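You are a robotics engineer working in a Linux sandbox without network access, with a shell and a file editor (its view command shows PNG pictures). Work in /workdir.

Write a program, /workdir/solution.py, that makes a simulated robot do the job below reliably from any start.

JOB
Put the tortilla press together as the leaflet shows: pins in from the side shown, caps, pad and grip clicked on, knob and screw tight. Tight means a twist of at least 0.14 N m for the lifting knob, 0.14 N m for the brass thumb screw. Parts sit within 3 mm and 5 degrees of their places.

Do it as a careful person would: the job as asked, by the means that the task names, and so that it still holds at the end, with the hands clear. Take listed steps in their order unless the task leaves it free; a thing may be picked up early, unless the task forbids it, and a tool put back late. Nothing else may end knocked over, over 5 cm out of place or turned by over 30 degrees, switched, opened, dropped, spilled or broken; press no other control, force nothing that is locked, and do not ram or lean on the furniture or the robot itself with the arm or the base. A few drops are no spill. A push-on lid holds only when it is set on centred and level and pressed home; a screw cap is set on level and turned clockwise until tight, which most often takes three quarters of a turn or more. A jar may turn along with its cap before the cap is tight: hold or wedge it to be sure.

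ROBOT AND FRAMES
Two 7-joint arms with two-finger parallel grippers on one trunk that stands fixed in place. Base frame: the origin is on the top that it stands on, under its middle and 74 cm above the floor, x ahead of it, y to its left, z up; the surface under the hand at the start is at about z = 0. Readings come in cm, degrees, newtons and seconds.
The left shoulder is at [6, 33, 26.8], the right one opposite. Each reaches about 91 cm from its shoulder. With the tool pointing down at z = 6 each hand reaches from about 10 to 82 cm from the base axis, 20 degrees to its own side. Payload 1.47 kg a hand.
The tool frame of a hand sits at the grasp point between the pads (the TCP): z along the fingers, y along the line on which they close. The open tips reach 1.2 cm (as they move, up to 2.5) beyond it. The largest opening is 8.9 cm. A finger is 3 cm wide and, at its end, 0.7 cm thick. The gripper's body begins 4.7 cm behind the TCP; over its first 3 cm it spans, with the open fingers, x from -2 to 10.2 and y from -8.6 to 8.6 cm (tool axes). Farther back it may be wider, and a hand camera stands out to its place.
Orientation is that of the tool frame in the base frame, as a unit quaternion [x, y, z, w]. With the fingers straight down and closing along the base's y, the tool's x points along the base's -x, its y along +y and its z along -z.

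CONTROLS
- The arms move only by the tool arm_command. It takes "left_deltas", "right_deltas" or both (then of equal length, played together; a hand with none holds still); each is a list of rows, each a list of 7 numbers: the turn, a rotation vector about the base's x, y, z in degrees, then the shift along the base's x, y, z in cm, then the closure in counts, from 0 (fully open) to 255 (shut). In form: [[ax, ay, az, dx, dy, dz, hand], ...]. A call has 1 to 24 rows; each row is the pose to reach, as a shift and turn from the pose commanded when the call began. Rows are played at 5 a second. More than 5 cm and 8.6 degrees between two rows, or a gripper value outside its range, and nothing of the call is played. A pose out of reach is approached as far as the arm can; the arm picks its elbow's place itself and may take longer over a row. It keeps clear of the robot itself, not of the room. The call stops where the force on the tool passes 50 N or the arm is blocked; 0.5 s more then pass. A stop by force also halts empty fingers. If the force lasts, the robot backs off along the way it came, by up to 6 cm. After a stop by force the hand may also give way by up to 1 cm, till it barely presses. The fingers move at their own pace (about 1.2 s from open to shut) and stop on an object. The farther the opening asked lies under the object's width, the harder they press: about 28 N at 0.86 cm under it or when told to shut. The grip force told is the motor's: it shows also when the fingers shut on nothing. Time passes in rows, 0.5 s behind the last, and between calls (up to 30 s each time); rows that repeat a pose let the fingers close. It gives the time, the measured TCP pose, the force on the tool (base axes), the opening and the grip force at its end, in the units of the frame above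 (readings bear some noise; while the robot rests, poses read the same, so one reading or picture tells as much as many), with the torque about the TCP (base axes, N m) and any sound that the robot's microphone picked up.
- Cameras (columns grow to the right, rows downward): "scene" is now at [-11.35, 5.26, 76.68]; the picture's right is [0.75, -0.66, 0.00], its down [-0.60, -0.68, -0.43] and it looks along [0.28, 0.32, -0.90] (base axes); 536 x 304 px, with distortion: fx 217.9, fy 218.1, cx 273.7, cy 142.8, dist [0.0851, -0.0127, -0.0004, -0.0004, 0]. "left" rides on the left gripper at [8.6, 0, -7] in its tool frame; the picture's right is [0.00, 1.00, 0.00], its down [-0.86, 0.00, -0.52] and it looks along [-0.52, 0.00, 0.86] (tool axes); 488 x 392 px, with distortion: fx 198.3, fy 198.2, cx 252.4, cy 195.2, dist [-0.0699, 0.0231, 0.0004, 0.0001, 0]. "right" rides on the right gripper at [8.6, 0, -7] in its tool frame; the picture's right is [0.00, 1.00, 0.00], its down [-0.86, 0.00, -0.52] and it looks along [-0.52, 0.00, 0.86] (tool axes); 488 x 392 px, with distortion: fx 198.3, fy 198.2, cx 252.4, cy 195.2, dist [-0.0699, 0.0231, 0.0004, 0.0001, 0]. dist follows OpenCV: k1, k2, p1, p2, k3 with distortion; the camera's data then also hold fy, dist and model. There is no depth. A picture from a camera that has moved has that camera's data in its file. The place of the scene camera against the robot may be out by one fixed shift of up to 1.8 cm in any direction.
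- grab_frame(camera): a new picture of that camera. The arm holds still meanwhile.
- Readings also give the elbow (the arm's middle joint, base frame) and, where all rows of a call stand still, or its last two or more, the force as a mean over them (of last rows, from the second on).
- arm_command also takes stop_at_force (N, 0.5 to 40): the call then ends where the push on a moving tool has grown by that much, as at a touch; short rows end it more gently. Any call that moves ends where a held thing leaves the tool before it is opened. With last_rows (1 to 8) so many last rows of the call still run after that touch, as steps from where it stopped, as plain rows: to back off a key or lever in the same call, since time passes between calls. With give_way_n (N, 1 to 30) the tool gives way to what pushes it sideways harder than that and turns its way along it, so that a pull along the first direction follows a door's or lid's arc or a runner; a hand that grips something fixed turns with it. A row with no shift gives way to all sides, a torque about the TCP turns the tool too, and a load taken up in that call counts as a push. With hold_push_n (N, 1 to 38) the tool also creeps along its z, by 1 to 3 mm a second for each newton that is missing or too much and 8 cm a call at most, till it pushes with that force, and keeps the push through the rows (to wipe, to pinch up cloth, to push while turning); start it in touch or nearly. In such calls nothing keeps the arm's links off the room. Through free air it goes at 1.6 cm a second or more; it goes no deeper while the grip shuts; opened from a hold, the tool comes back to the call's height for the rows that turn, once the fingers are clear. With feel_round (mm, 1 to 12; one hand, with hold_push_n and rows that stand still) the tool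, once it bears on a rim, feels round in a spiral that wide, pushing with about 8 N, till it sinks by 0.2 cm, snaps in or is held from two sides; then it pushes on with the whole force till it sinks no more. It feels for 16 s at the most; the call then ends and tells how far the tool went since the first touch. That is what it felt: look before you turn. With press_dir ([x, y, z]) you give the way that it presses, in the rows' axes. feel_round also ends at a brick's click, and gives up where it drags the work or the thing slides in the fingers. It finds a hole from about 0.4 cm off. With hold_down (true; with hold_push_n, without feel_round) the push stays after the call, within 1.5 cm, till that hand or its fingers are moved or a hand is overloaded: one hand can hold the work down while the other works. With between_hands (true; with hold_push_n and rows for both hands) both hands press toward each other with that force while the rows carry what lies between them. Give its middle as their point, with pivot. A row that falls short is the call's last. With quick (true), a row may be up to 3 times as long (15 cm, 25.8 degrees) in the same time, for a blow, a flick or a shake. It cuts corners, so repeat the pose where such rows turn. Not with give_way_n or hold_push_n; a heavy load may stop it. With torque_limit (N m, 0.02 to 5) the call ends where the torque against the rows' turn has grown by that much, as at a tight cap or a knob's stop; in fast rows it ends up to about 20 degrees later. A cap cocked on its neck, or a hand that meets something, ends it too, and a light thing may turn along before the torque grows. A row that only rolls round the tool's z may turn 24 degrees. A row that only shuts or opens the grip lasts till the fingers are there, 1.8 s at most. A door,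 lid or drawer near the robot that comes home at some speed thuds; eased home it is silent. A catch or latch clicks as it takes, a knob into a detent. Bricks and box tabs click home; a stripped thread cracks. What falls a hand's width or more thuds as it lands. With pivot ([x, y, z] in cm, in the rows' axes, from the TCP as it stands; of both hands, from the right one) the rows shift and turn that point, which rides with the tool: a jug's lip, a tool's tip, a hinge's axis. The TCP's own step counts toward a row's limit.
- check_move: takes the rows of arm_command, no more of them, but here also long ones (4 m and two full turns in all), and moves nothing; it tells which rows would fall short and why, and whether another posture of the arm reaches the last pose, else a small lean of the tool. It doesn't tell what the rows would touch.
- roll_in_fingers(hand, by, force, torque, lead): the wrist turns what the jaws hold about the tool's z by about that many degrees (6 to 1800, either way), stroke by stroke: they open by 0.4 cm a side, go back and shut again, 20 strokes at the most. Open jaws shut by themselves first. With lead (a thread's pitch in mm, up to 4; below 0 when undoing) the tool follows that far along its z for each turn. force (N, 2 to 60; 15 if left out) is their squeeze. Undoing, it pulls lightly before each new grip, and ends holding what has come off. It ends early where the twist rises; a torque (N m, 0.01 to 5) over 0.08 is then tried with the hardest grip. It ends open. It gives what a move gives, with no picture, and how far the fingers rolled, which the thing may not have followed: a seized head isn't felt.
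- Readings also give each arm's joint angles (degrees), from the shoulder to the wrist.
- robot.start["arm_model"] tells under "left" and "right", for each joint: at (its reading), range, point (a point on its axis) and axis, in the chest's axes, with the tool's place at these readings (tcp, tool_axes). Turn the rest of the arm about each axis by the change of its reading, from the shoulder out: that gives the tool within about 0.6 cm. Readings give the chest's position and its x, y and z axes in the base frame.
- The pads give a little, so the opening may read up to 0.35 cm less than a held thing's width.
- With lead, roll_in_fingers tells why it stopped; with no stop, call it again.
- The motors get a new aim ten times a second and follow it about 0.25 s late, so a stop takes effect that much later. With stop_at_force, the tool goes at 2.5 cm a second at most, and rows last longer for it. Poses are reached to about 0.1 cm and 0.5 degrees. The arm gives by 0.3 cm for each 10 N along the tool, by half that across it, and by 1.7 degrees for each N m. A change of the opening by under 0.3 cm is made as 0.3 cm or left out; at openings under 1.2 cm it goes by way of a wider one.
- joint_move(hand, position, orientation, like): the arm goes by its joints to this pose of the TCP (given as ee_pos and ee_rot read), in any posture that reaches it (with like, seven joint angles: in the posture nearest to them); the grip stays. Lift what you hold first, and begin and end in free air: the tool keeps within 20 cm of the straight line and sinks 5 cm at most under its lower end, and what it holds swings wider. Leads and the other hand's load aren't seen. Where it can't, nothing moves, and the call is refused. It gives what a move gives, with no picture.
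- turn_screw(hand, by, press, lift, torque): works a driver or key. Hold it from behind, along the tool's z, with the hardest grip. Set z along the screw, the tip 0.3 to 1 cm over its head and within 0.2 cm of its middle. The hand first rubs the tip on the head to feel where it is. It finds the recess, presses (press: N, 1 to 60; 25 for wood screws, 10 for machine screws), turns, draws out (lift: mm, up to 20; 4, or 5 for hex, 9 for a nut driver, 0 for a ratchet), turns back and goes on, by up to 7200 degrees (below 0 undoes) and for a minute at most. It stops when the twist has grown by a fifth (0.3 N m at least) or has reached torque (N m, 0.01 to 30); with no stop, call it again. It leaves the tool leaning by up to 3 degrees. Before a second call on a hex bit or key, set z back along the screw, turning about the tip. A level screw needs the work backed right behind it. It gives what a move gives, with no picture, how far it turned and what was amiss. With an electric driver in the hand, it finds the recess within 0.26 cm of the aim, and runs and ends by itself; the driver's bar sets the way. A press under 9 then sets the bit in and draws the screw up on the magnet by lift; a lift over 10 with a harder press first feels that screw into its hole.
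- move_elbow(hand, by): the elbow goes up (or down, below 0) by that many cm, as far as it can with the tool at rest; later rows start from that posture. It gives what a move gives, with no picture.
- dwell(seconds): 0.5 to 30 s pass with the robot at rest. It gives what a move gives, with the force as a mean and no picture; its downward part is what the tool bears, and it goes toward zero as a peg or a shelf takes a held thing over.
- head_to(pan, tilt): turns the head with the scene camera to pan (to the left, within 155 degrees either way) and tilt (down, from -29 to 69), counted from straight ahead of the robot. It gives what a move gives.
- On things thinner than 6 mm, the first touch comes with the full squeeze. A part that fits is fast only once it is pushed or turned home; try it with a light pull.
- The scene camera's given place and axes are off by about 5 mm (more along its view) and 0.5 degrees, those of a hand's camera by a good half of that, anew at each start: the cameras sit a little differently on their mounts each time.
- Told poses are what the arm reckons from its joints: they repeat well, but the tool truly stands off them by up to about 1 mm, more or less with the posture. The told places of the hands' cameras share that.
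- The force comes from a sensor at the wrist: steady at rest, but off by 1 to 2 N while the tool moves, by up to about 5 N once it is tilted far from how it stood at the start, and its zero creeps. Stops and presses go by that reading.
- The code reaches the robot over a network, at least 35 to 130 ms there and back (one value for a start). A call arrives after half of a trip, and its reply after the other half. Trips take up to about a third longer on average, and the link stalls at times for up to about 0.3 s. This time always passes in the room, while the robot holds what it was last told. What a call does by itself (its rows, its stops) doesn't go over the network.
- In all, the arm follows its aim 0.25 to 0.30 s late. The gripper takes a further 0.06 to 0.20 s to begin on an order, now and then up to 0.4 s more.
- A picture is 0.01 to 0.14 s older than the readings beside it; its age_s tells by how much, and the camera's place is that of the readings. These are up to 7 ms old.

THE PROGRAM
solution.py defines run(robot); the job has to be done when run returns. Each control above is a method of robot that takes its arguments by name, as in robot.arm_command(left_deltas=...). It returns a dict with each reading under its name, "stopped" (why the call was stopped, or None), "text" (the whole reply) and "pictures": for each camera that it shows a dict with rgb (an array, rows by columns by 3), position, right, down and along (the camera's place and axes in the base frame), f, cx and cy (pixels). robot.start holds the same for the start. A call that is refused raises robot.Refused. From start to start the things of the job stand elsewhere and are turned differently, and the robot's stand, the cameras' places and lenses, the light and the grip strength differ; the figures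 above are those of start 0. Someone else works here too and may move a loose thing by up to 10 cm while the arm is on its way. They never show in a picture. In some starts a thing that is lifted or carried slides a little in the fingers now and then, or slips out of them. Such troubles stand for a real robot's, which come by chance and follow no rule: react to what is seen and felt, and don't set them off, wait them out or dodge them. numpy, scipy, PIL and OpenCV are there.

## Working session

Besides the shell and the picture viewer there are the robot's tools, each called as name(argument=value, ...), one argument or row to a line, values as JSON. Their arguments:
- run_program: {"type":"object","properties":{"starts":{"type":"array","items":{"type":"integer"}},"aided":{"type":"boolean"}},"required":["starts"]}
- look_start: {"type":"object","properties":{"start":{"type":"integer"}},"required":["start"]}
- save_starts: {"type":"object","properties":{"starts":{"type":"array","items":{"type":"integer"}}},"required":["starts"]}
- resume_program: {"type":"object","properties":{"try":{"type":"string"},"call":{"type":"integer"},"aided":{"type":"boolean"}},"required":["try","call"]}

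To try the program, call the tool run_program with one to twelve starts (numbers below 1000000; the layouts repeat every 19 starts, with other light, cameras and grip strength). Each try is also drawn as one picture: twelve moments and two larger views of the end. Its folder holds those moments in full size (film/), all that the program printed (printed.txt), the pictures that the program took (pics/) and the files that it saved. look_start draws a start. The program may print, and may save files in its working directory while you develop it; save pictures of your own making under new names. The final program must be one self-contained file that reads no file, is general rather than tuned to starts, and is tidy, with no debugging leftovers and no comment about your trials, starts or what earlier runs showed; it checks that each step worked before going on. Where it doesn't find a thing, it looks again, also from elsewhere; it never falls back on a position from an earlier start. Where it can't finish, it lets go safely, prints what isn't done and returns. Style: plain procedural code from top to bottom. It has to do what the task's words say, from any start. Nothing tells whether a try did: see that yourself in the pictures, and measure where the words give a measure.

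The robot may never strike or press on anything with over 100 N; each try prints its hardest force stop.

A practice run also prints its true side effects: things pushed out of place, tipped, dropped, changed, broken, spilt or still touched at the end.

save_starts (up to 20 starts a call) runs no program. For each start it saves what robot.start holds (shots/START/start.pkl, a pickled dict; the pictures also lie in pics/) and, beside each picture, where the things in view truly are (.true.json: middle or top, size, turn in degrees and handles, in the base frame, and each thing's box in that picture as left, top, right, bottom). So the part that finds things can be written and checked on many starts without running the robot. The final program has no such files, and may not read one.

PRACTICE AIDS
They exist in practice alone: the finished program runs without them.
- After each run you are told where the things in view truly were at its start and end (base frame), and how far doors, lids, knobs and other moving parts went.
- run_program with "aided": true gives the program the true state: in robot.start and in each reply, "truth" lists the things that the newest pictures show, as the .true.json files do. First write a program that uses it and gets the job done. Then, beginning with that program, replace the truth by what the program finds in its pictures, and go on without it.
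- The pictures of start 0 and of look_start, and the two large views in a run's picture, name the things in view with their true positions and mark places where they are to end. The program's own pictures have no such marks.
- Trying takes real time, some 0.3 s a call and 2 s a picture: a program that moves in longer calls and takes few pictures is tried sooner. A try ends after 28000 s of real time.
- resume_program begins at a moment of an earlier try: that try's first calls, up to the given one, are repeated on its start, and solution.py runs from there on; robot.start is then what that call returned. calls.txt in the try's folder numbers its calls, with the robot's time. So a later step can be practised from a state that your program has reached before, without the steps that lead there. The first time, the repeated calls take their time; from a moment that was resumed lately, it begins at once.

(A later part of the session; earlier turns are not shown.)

View /workdir/v/m0.png

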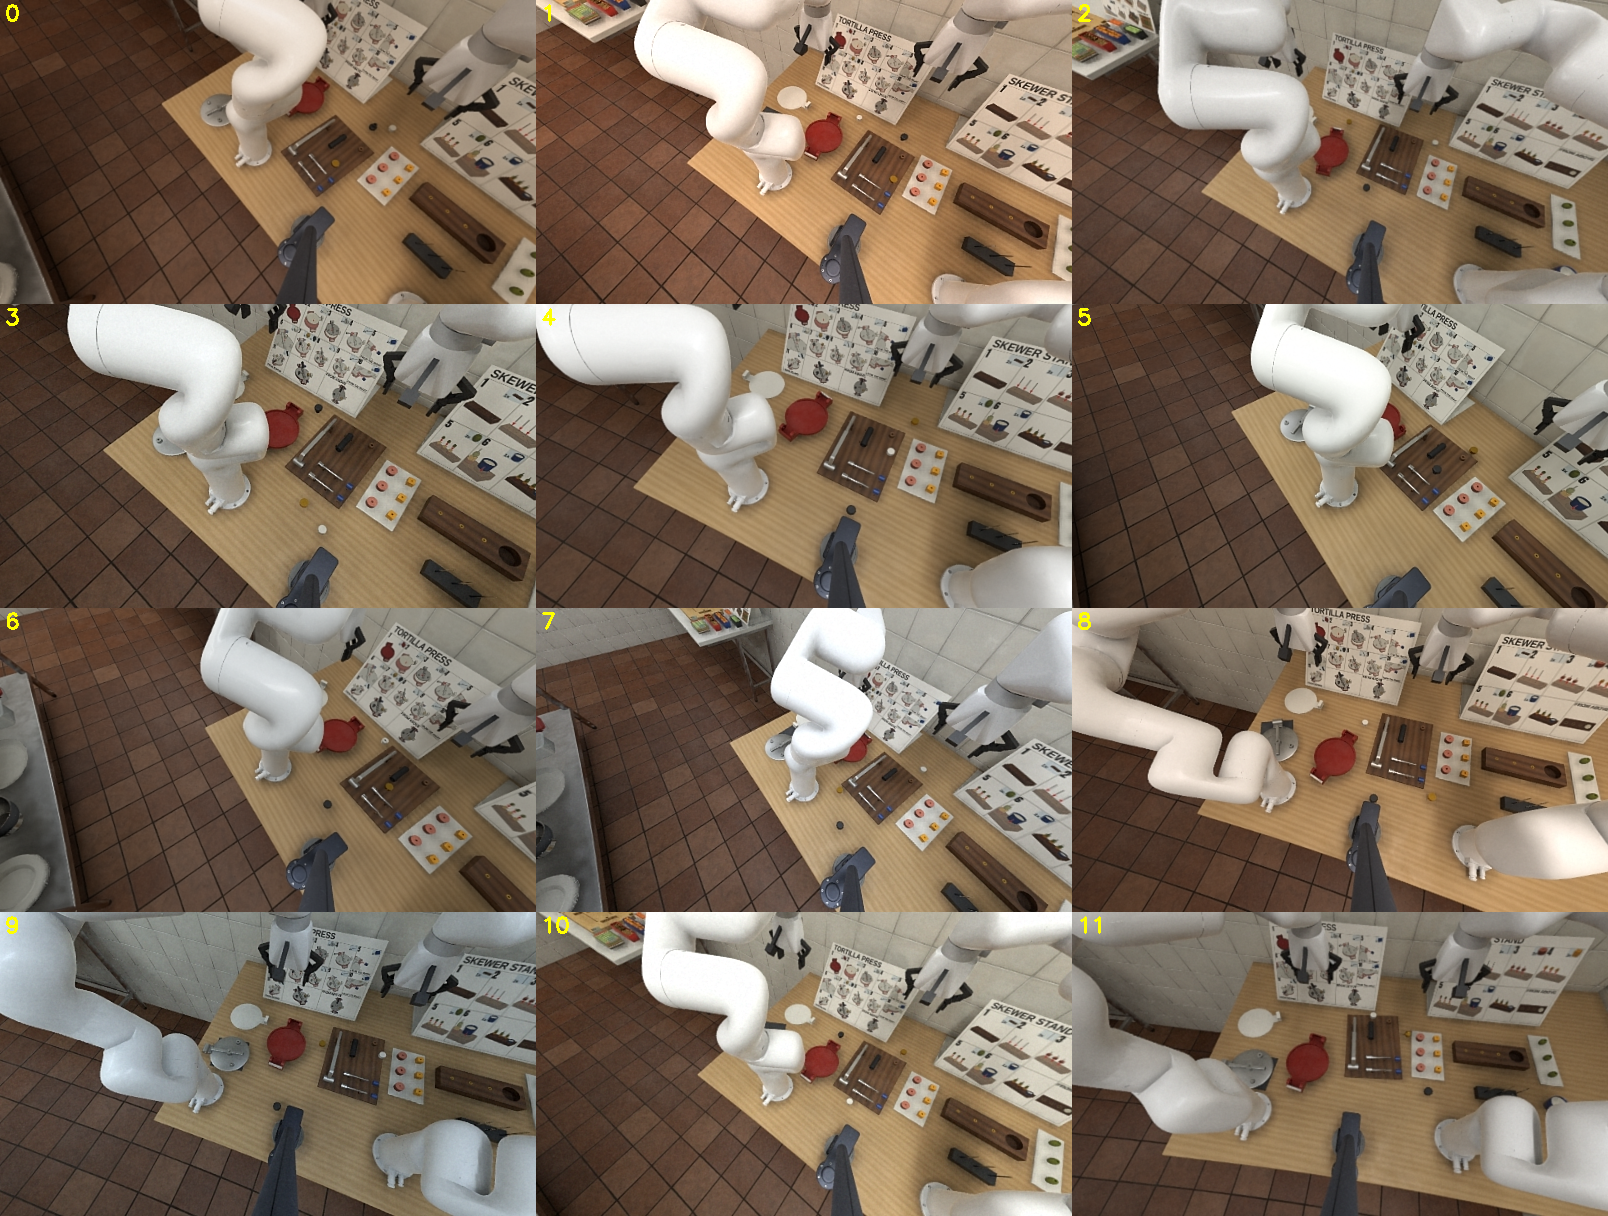

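View /workdir/v/m1.png

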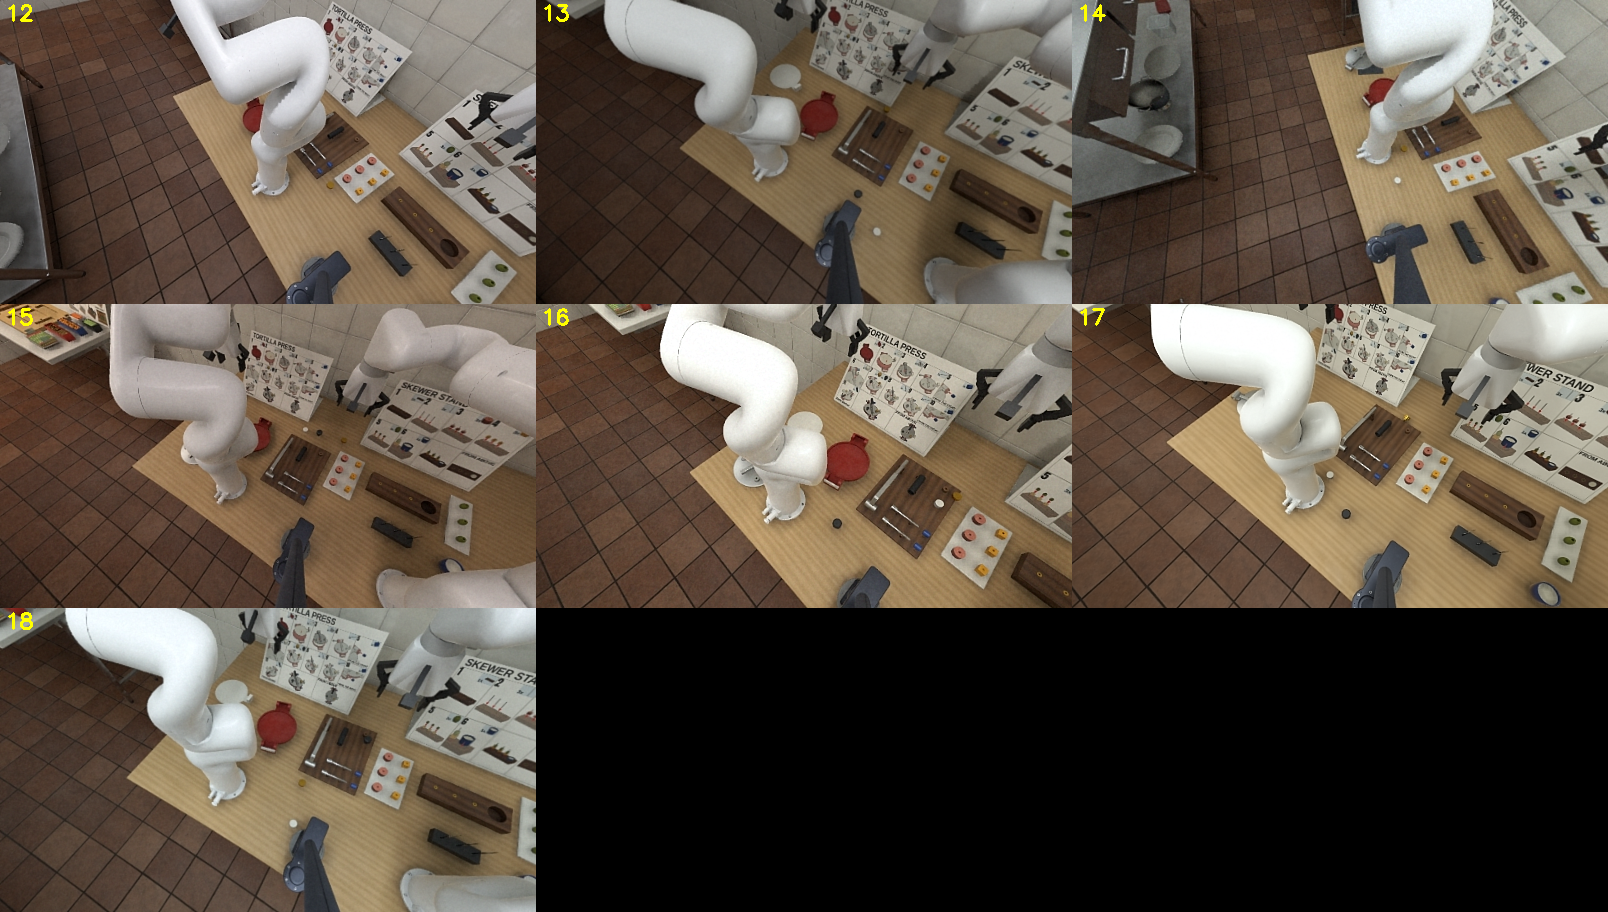

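```bash
cd /workdir; mkdir -p dev; cat > dev/lib0.py <<'EOF'
import numpy as np, cv2, pickle, time
from scipy.spatial.transform import Rotation as Rot
np.set_printoptions(precision=2, suppress=True, linewidth=200)
S = {}
def init(robot):
    S['robot']=robot; S['r']=robot.start; S['grip']={'left':0,'right':0}
def pose(h):
    r=S['r']; return np.array(r[h+'_ee_pos'],float), Rot.from_quat(r[h+'_ee_rot']).as_matrix()
def down(yaw=0.0):
    return Rot.from_euler('z',yaw,degrees=True).as_matrix()@np.diag([-1.,1,-1])
def rot(ax,deg):
    ax=np.array(ax,float); return Rot.from_rotvec(ax/np.linalg.norm(ax)*np.radians(deg)).as_matrix()
def move(h,p=None,R=None,g=None,step=4.0,astep=8.0,**kw):
    robot=S['robot']
    for it in range(6):
        p0,R0=pose(h)
        p1=p0 if p is None else np.array(p,float); R1=R0 if R is None else R
        if g is not None: S['grip'][h]=g
        rv=np.degrees(Rot.from_matrix(R1@R0.T).as_rotvec()); d=p1-p0
        n=max(1,int(np.ceil(max(np.linalg.norm(d)/step,np.linalg.norm(rv)/astep))))
        rows=[[*map(float,rv*k/n),*map(float,d*k/n),S['grip'][h]] for k in range(1,min(n,24)+1)]
        r=robot.arm_command(**{h+'_deltas':rows},**kw); S['r']=r
        if r['stopped']: print('STOP',r['stopped'])
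        if n<=24 or r['stopped']: break
    return r
def snap(cam):
    r=S['robot'].grab_frame(camera=cam)
    return r['pictures'][cam]
CAM=np.array([8.6,0,-7.]); 
def look_pose(target,along,dist,right=(0,1,0)):
    along=np.array(along,float); along/=np.linalg.norm(along)
    y=np.array(right,float); y-=along*(y@along); y/=np.linalg.norm(y)
    dn=np.cross(along,y)
    x=-0.5168*along-0.8561*dn; z=0.8561*along-0.5168*dn
    R=np.column_stack([x,y,z])
    return np.array(target)-along*dist-R@CAM,R
EOF
cat dev/lib0.py > solution.py; cat >> solution.py <<'EOF'
def run(robot):
    import os,sys
    print(os.getcwd(), os.listdir('.'), sys.version, os.path.exists('/workdir/dev/lib0.py'))
    print([a for a in dir(robot) if not a.startswith('_')])
    init(robot)
    p,R=look_pose([60,25.3,14],[0.85,0,-0.5],26)
    print(p,R)
    r=move('right',[40,-15,33])
    print(r['text']); print(r.keys(), r['pictures'].keys())
    r=move('left',[40,25,30])
    r=move('left',p,R); print(r['text'])
    r=robot.grab_frame(camera='left'); print(r['text']); print(r.keys())
EOF
```

```text
(no output)
```

run_program(
  starts=[1],
  aided=true,
)

```text
start 1: the program ran to its end; ended at 6 s after 4 calls; force stops 0; side effects: none; picture: runs/003_start1/film.png
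truly, at the start (base frame, cm): press base middle [30.2, 26.7, 2.4], turned -85.0 degrees; press liner middle [40.3, 49.4, 1.2], turned -92.0 degrees; top plate middle [19.4, 47.5, 1.6], turned 9.0 degrees; press lever middle [28.8, 10.9, 3.3], turned -93.0 degrees; hinge pin middle [18.1, 2.2, 2.1], turned 177.0 degrees; hinge pin middle [23.1, 1.9, 2.1], turned 177.0 degrees; pin cap middle [17.7, -4.9, 1.6], turned 177.0 degrees; pin cap middle [22.7, -5.2, 1.6], turned 177.0 degrees; lever pad middle [47.5, 19.0, 0.7], turned -90.0 degrees; lifting knob middle [48.2, -0.8, 1.5], turned 64.0 degrees; brass thumb screw middle [28.3, -4.5, 2.1], turned 139.0 degrees; lever grip middle [35.3, 3.8, 1.9], turned -93.0 degrees; press leaflet middle [62.8, 25.3, 13.3], turned -91.0 degrees; rubber pad middle [23.8, 50.5, 0.1], turned -85.0 degrees; sausage slice middle [42.0, -12.7, 1.5], turned -82.0 degrees; parts board middle [29.6, 3.3, 2.6], turned -93.0 degrees
truly, at the end (base frame, cm): press base middle [30.2, 26.7, 2.4], turned -85.0 degrees; press liner middle [40.3, 49.4, 1.2], turned -92.0 degrees; top plate middle [19.4, 47.5, 1.6], turned 9.0 degrees; press lever middle [28.8, 10.9, 3.3], turned -93.0 degrees; hinge pin middle [18.1, 2.2, 2.1], turned 177.0 degrees; hinge pin middle [23.1, 1.9, 2.1], turned 177.0 degrees; pin cap middle [17.7, -4.9, 1.6], turned 177.0 degrees; pin cap middle [22.7, -5.2, 1.6], turned 177.0 degrees; lever pad middle [47.5, 19.0, 0.7], turned -90.0 degrees; lifting knob middle [48.2, -0.8, 1.5], turned 64.0 degrees; brass thumb screw middle [28.3, -4.5, 2.1], turned 139.0 degrees; lever grip middle [35.3, 3.8, 1.9], turned -93.0 degrees; press leaflet middle [62.8, 25.3, 13.3], turned -91.0 degrees; cheese cube middle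 [42.0, -18.7, 1.7], turned -82.0 degrees; sausage slice middle [42.0, -12.7, 1.5], turned -82.0 degrees; cheese cube middle [35.5, -18.7, 1.7], turned -90.0 degrees
/workdir/runs/003_start1 ['.link', 'solution.py', 'printed.txt', 'pics'] 3.13.15 (main, Aug  5 2026, 12:25:43) [GCC 15.3.0] True
['Refused', 'start']
[48.48 25.3  25.12] [[-0.88  0.    0.48]
 [ 0.    1.    0.  ]
 [-0.48  0.   -0.88]]
clock: 2.4
left_ee_pos: [43.05, 39.9, 26.85]
left_ee_rot: [-0.001, 1.0, -0.001, 0.001]
left_force: [0.1, 0.0, 0.1]
left_moment: [0.01, 0.02, 0.0]
left_finger_gap: 8.9
left_gripper_force: 0.1
left_joint angles: [-27.8, -20.1, 15.1, 129.7, 5.6, 69.8, 164.5]
left_elbow: [1.9, 29.32, 56.11]
right_ee_pos: [40.07, -14.95, 32.94]
right_ee_rot: [-0.001, 1.0, -0.002, 0.002]
right_force: [0.0, 0.1, 0.0]
right_moment: [0.0, -0.01, 0.0]
right_finger_gap: 8.9
right_gripper_force: 0.1
right_joint angles: [28.5, -18.3, -0.4, 118.8, -0.4, 79.4, -151.9]
right_elbow: [2.3, -34.99, 56.29]
right joints allow a turn about the tool's z of: [360.0, -30.0]
chest position: [-0.0, 0.01, 26.79]
chest axes: [[1.0, 0.0, 0.0], [0.0, 1.0, 0.0], [0.0, 0.0, 1.0]]
head pan, tilt: [34.4, 60.8]
dict_keys(['stopped', 'text', 'clock', 'left_ee_pos', 'left_ee_rot', 'left_force', 'left_moment', 'left_finger_gap', 'left_gripper_force', 'left_joint angles', 'left_elbow', 'right_ee_pos', 'right_ee_rot', 'right_force', 'right_moment', 'right_finger_gap', 'right_gripper_force', 'right_joint angles', 'right_elbow', "right joints allow a turn about the tool's z of", 'chest position', 'chest axes', 'head pan, tilt', 'truth', 'pictures']) dict_keys([])
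clock: 5.4
left_ee_pos: [48.52, 25.34, 25.2]
left_ee_rot: [0.001, 0.969, -0.002, 0.245]
left_force: [-0.2, -0.1, 0.3]
left_moment: [0.01, -0.02, -0.02]
left_finger_gap: 8.9
left_gripper_force: 0.1
left_joint angles: [-39.5, -38.7, 48.9, 146.1, 40.8, 37.8, 161.9]
left_elbow: [-3.49, 19.99, 51.81]
right_ee_pos: [40.06, -14.96, 32.95]
right_ee_rot: [-0.001, 1.0, -0.002, 0.003]
right_force: [0.3, 0.1, -0.1]
right_moment: [-0.01, 0.05, 0.0]
right_finger_gap: 8.9
right_gripper_force: 0.0
right_joint angles: [28.5, -18.3, -0.4, 118.8, -0.4, 79.3, -151.9]
right_elbow: [2.3, -35.1, 56.3]
left joints allow a turn about the tool's z of: [360.0, -30.0]
chest position: [-0.0, 0.01, 26.79]
chest axes: [[1.0, 0.0, 0.0], [0.0, 1.0, 0.0], [0.0, 0.0, 1.0]]
head pan, tilt: [34.4, 60.8]
taken
dict_keys(['stopped', 'text', 'taken', 'truth', 'pictures'])
```

```bash
cd /workdir; ls -R runs/003_start1; cat runs/003_start1/calls.txt | cut -c1-300; python3 -c "
import cv2,glob
f=sorted(glob.glob('runs/003_start1/pics/*left.png'))[-1]
im=cv2.imread(f); cv2.imwrite('v/a.png',cv2.resize(im[::-1,::-1],None,fx=3,fy=3,interpolation=cv2.INTER_CUBIC))"
```

```text
runs/003_start1:
calls.txt
film
film.png
pics
printed.txt
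solution.py

runs/003_start1/film:
00_0s.png
01_0s.png
02_0s.png
03_5s.png
04_5s.png
05_5s.png
06_5s.png
07_5s.png
08_5s.png
09_6s.png
10_6s.png
11_6s.png

runs/003_start1/pics:
000_left.json
000_left.png
000_right.json
000_right.png
000_scene.json
000_scene.png
005_left.json
005_left.png
1 2.4 s arm_command
2 4.0 s arm_command
3 5.4 s arm_command
4 5.5 s grab_frame
```

View /workdir/v/a.png

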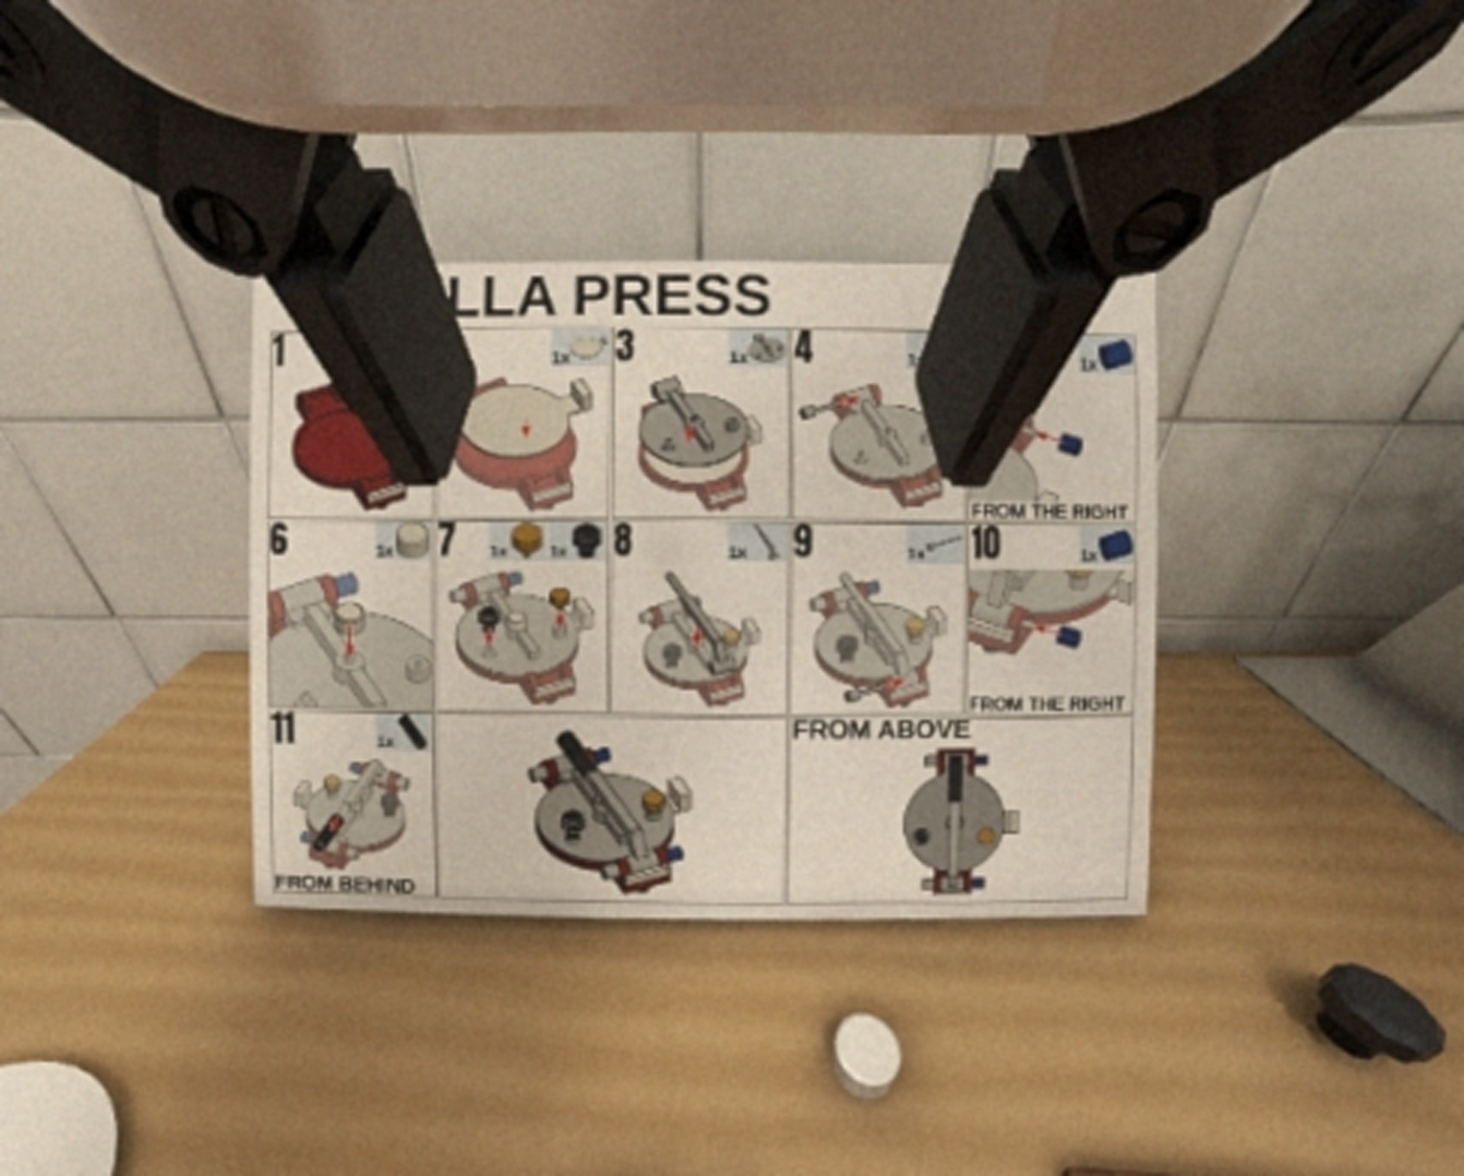

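View /workdir/runs/003_start1/film.png

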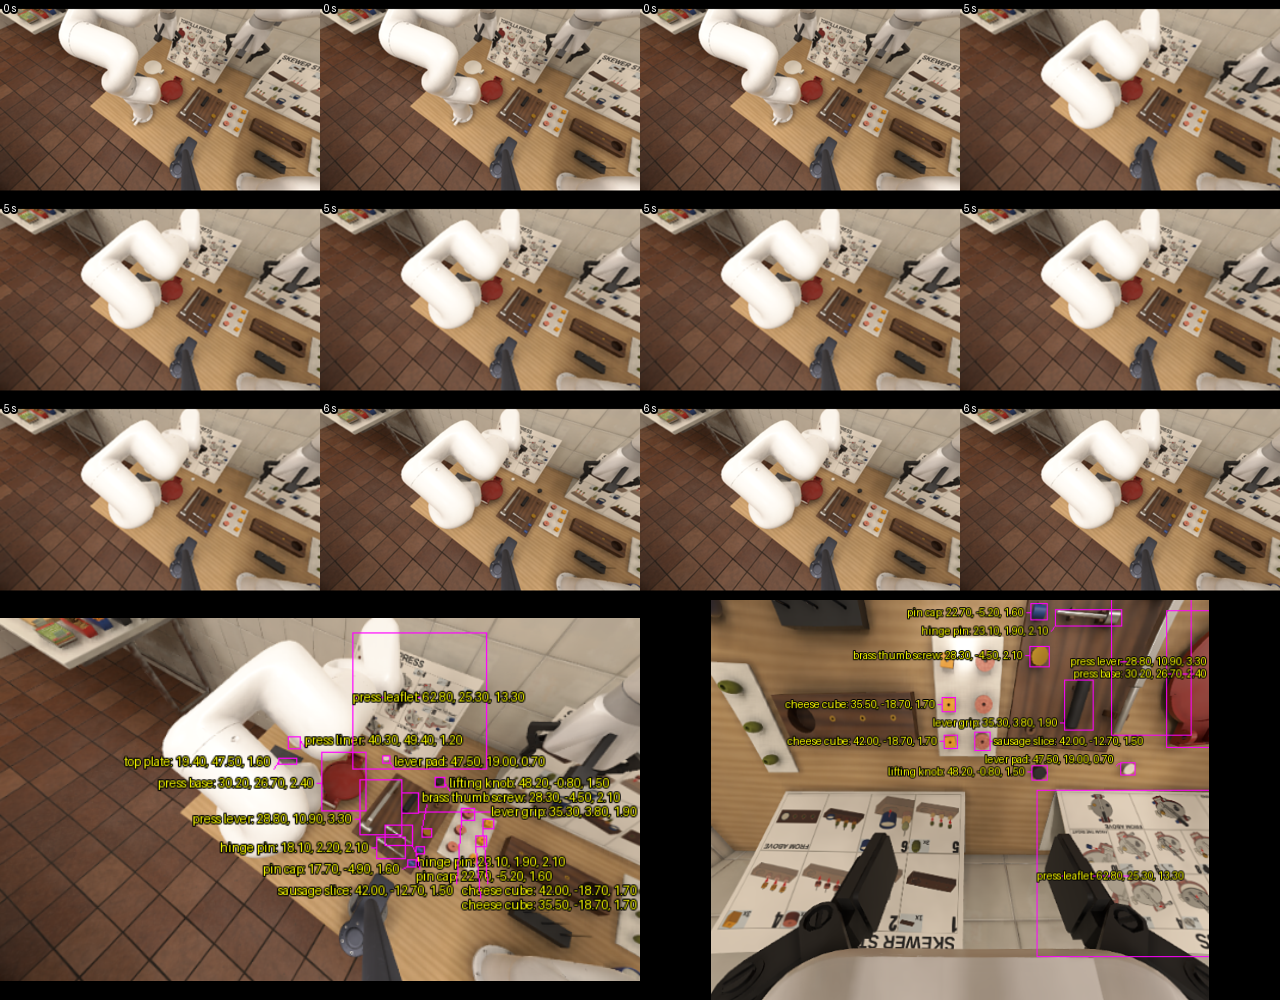

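```bash
cd /workdir; cat > dev/cam.py <<'EOF'
import numpy as np, cv2, json
np.set_printoptions(precision=2, suppress=True, linewidth=200)
def load(png):
    j=json.load(open(png[:-4]+'.json'))
    for k in ('position','right','down','along','dist'): j[k]=np.array(j[k],float)
    j['rgb']=cv2.imread(png)[:,:,::-1].copy()
    return j
def KD(c): return np.array([[c['f'],0,c['cx']],[0,c['fy'],c['cy']],[0,0,1.]]),np.array(c['dist'],float)
def axes(c): return np.array([c['right'],c['down'],c['along']])
def rays(c,uv):
    K,D=KD(c); n=cv2.undistortPointsIter(np.array(uv,float).reshape(-1,1,2),K,D,None,None,(3,30,1e-8)).reshape(-1,2)
    return np.c_[n,np.ones(len(n))]@axes(c)
def onz(c,uv,z):
    d=rays(c,uv); t=(z-c['position'][2])/d[:,2]; return c['position']+d*t[:,None]
def proj(c,P):
    P=np.array(P,float); q=(P-c['position'])@axes(c).T
    z=np.maximum(q[...,2],1e-3); x=q[...,0]/z; y=q[...,1]/z; r2=x*x+y*y; k1,k2,p1,p2,k3=c['dist']
    f=1+k1*r2+k2*r2*r2
    return np.stack([c['cx']+c['f']*(x*f+2*p1*x*y+p2*(r2+2*x*x)),c['cy']+c['fy']*(y*f+p1*(r2+2*y*y)+2*p2*x*y)],-1)
def rect(c,o,u,v,w,h,s):
    a,b=np.meshgrid(np.arange(int(w*s))/s,np.arange(int(h*s))/s)
    P=np.array(o)+a[...,None]*np.array(u)+b[...,None]*np.array(v)
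    m=proj(c,P).astype(np.float32)
    return cv2.remap(c['rgb'][:,:,::-1],m[...,0],m[...,1],cv2.INTER_CUBIC)
EOF
python3 -c "
import sys; sys.path.insert(0,'dev')
from cam import *
c=load('runs/003_start1/pics/005_left.png')
uv=np.array([[255,905],[1146,913],[252,258],[1157,266]])/3; uv=np.array([487.67,391.67])-uv
d=rays(c,uv)
from scipy.optimize import least_squares
def f(t):
    P=c['position']+d*t[:,None]
    return [np.linalg.norm(P[0]-P[1])-42,np.linalg.norm(P[2]-P[3])-42,*(P[0]-P[1]-P[2]+P[3]),(P[0]-P[1])@(P[0]-P[2])/30]
s=least_squares(f,[26]*4); print(c['position']+d*s.x[:,None], s.fun)
"
```

```text
[[53.2  46.63  0.79]
 [52.97  4.62  0.65]
 [68.18 46.5  27.12]
 [67.97  4.51 26.93]] [ 0.01 -0.01  0.02  0.02 -0.04 -0.05]
```

```bash
cd /workdir; cat dev/lib0.py > solution.py; cat >> solution.py <<'EOF'
def run(robot):
    init(robot)
    r=move('right',[35,-25,33])
    r=move('left',[40,25,30])
    n=np.array([0.868,0,-0.495]); up=np.array([0.495,0,0.868])
    R=np.column_stack([-up,[0,1,0],n])
    for s,ys in ((22.3,[41.7,33.7,25.6,17.6,9.6]),(13.5,[9.6,17.6,25.6,33.7,41.7]),(4.8,[41.7,29.6,13.6])):
        for y in ys:
            p=np.array([53.1,y,0.7])+up*(s+5.1)-n*3.0
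            r=move('left',p,R); print(p,r['left_ee_pos'],r['left_joint angles'])
            snap('left')
EOF
```

```text
(no output)
```

run_program(
  starts=[1],
)

```text
start 1: the program ran to its end; ended at 23 s after 28 calls; force stops 0; side effects: none; picture: runs/004_start1/film.png
truly, at the start (base frame, cm): press base middle [30.2, 26.7, 2.4], turned -85.0 degrees; press liner middle [40.3, 49.4, 1.2], turned -92.0 degrees; top plate middle [19.4, 47.5, 1.6], turned 9.0 degrees; press lever middle [28.8, 10.9, 3.3], turned -93.0 degrees; hinge pin middle [18.1, 2.2, 2.1], turned 177.0 degrees; hinge pin middle [23.1, 1.9, 2.1], turned 177.0 degrees; pin cap middle [17.7, -4.9, 1.6], turned 177.0 degrees; pin cap middle [22.7, -5.2, 1.6], turned 177.0 degrees; lever pad middle [47.5, 19.0, 0.7], turned -90.0 degrees; lifting knob middle [48.2, -0.8, 1.5], turned 64.0 degrees; brass thumb screw middle [28.3, -4.5, 2.1], turned 139.0 degrees; lever grip middle [35.3, 3.8, 1.9], turned -93.0 degrees; press leaflet middle [62.8, 25.3, 13.3], turned -91.0 degrees; rubber pad middle [23.8, 50.5, 0.1], turned -85.0 degrees; sausage slice middle [42.0, -12.7, 1.5], turned -82.0 degrees; parts board middle [29.6, 3.3, 2.6], turned -93.0 degrees
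truly, at the end (base frame, cm): press base middle [30.2, 26.7, 2.4], turned -85.0 degrees; press liner middle [40.3, 49.4, 1.2], turned -92.0 degrees; top plate middle [19.4, 47.5, 1.6], turned 9.0 degrees; press lever middle [28.8, 10.9, 3.3], turned -93.0 degrees; hinge pin middle [18.1, 2.2, 2.1], turned 177.0 degrees; hinge pin middle [23.1, 1.9, 2.1], turned 177.0 degrees; pin cap middle [17.7, -4.9, 1.6], turned 177.0 degrees; pin cap middle [22.7, -5.2, 1.6], turned 177.0 degrees; lever pad middle [47.5, 19.0, 0.7], turned -90.0 degrees; lifting knob middle [48.2, -0.8, 1.5], turned 64.0 degrees; brass thumb screw middle [28.3, -4.5, 2.1], turned 139.0 degrees; lever grip middle [35.3, 3.8, 1.9], turned -93.0 degrees; press leaflet middle [62.8, 25.3, 13.3], turned -91.0 degrees; parts board middle [29.6, 3.3, 2.6], turned -93.0 degrees; sausage slice middle [42.0, -12.7, 1.5], turned -82.0 degrees; steel pick middle [22.3, -33.0, 5.8], turned -90.0 degrees
[64.06 41.7  25.97] [64.1, 41.77, 25.96] [-15.3, 3.2, 10.3, 120.8, 133.5, 5.8, 43.6]
[64.06 33.7  25.97] [64.06, 33.71, 26.06] [-4.2, 3.4, 3.8, 117.4, 177.2, 1.2, 2.5]
[64.06 25.6  25.97] [63.99, 25.63, 25.9] [78.8, 14.3, -71.2, 115.9, 175.1, -0.1, 20.3]
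[64.06 17.6  25.97] [64.04, 17.5, 25.96] [86.1, 27.7, -71.1, 109.3, 169.6, -5.3, 41.4]
[64.06  9.6  25.97] [64.13, 9.71, 25.97] [85.6, 36.7, -66.6, 98.7, 173.2, -12.4, 46.8]
[59.7   9.6  18.33] [59.68, 9.57, 18.42] [98.5, 47.4, -71.5, 113.6, 164.0, -1.9, 70.0]
[59.7  17.6  18.33] [59.7, 17.55, 18.24] [100.5, 46.3, -78.5, 126.0, 154.2, 9.8, 76.4]
[59.7  25.6  18.33] [59.61, 25.63, 18.31] [97.9, 42.8, -84.7, 134.3, 150.4, 20.0, 72.0]
[59.7  33.7  18.33] [59.71, 33.69, 18.32] [90.2, 39.0, -88.6, 138.6, 144.4, 29.6, 67.7]
[59.7  41.7  18.33] [59.76, 41.68, 18.36] [77.9, 36.3, -89.2, 139.1, 136.9, 38.8, 65.0]
[55.4  41.7  10.78] [55.41, 41.8, 10.83] [72.7, 41.1, -80.5, 148.2, 150.7, 49.5, 55.0]
[55.4  29.6  10.78] [55.34, 29.53, 10.69] [93.0, 43.3, -78.5, 145.4, 166.6, 32.9, 56.3]
[55.4  13.6  10.78] [55.4, 13.53, 10.81] [107.7, 62.7, -72.7, 129.2, 163.2, 12.2, 87.5]
```

```bash
cd /workdir; python3 -c "
import sys,glob; sys.path.insert(0,'dev')
from cam import *
fs=sorted(glob.glob('runs/004_start1/pics/*left.png'))[1:]
up=np.array([0.495,0,0.868]); o=np.array([53.1,0,0.7])
spec=[(22.3,y) for y in [41.7,33.7,25.6,17.6,9.6]]+[(13.5,y) for y in [9.6,17.6,25.6,33.7,41.7]]+[(4.8,y) for y in [41.7,29.6,13.6]]
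ims=[]
for f,(s,y) in zip(fs,spec):
    c=load(f); ims.append(rect(c,o+up*(s+5)+[0,y+4.5,0],[0,-1,0],-up,9,10,58))
order=[0,1,2,3,4,9,8,7,6,5,10,11,12]
ims=[ims[i] for i in order]
cv2.imwrite('v/l1.png',np.vstack([np.hstack(ims[0:3]),np.hstack(ims[3:6])]))
cv2.imwrite('v/l2.png',np.vstack([np.hstack(ims[6:9]),np.hstack(ims[9:12])]))
cv2.imwrite('v/l3.png',cv2.resize(ims[12],None,fx=2,fy=2,interpolation=cv2.INTER_CUBIC))
"
```

```text
(no output)
```

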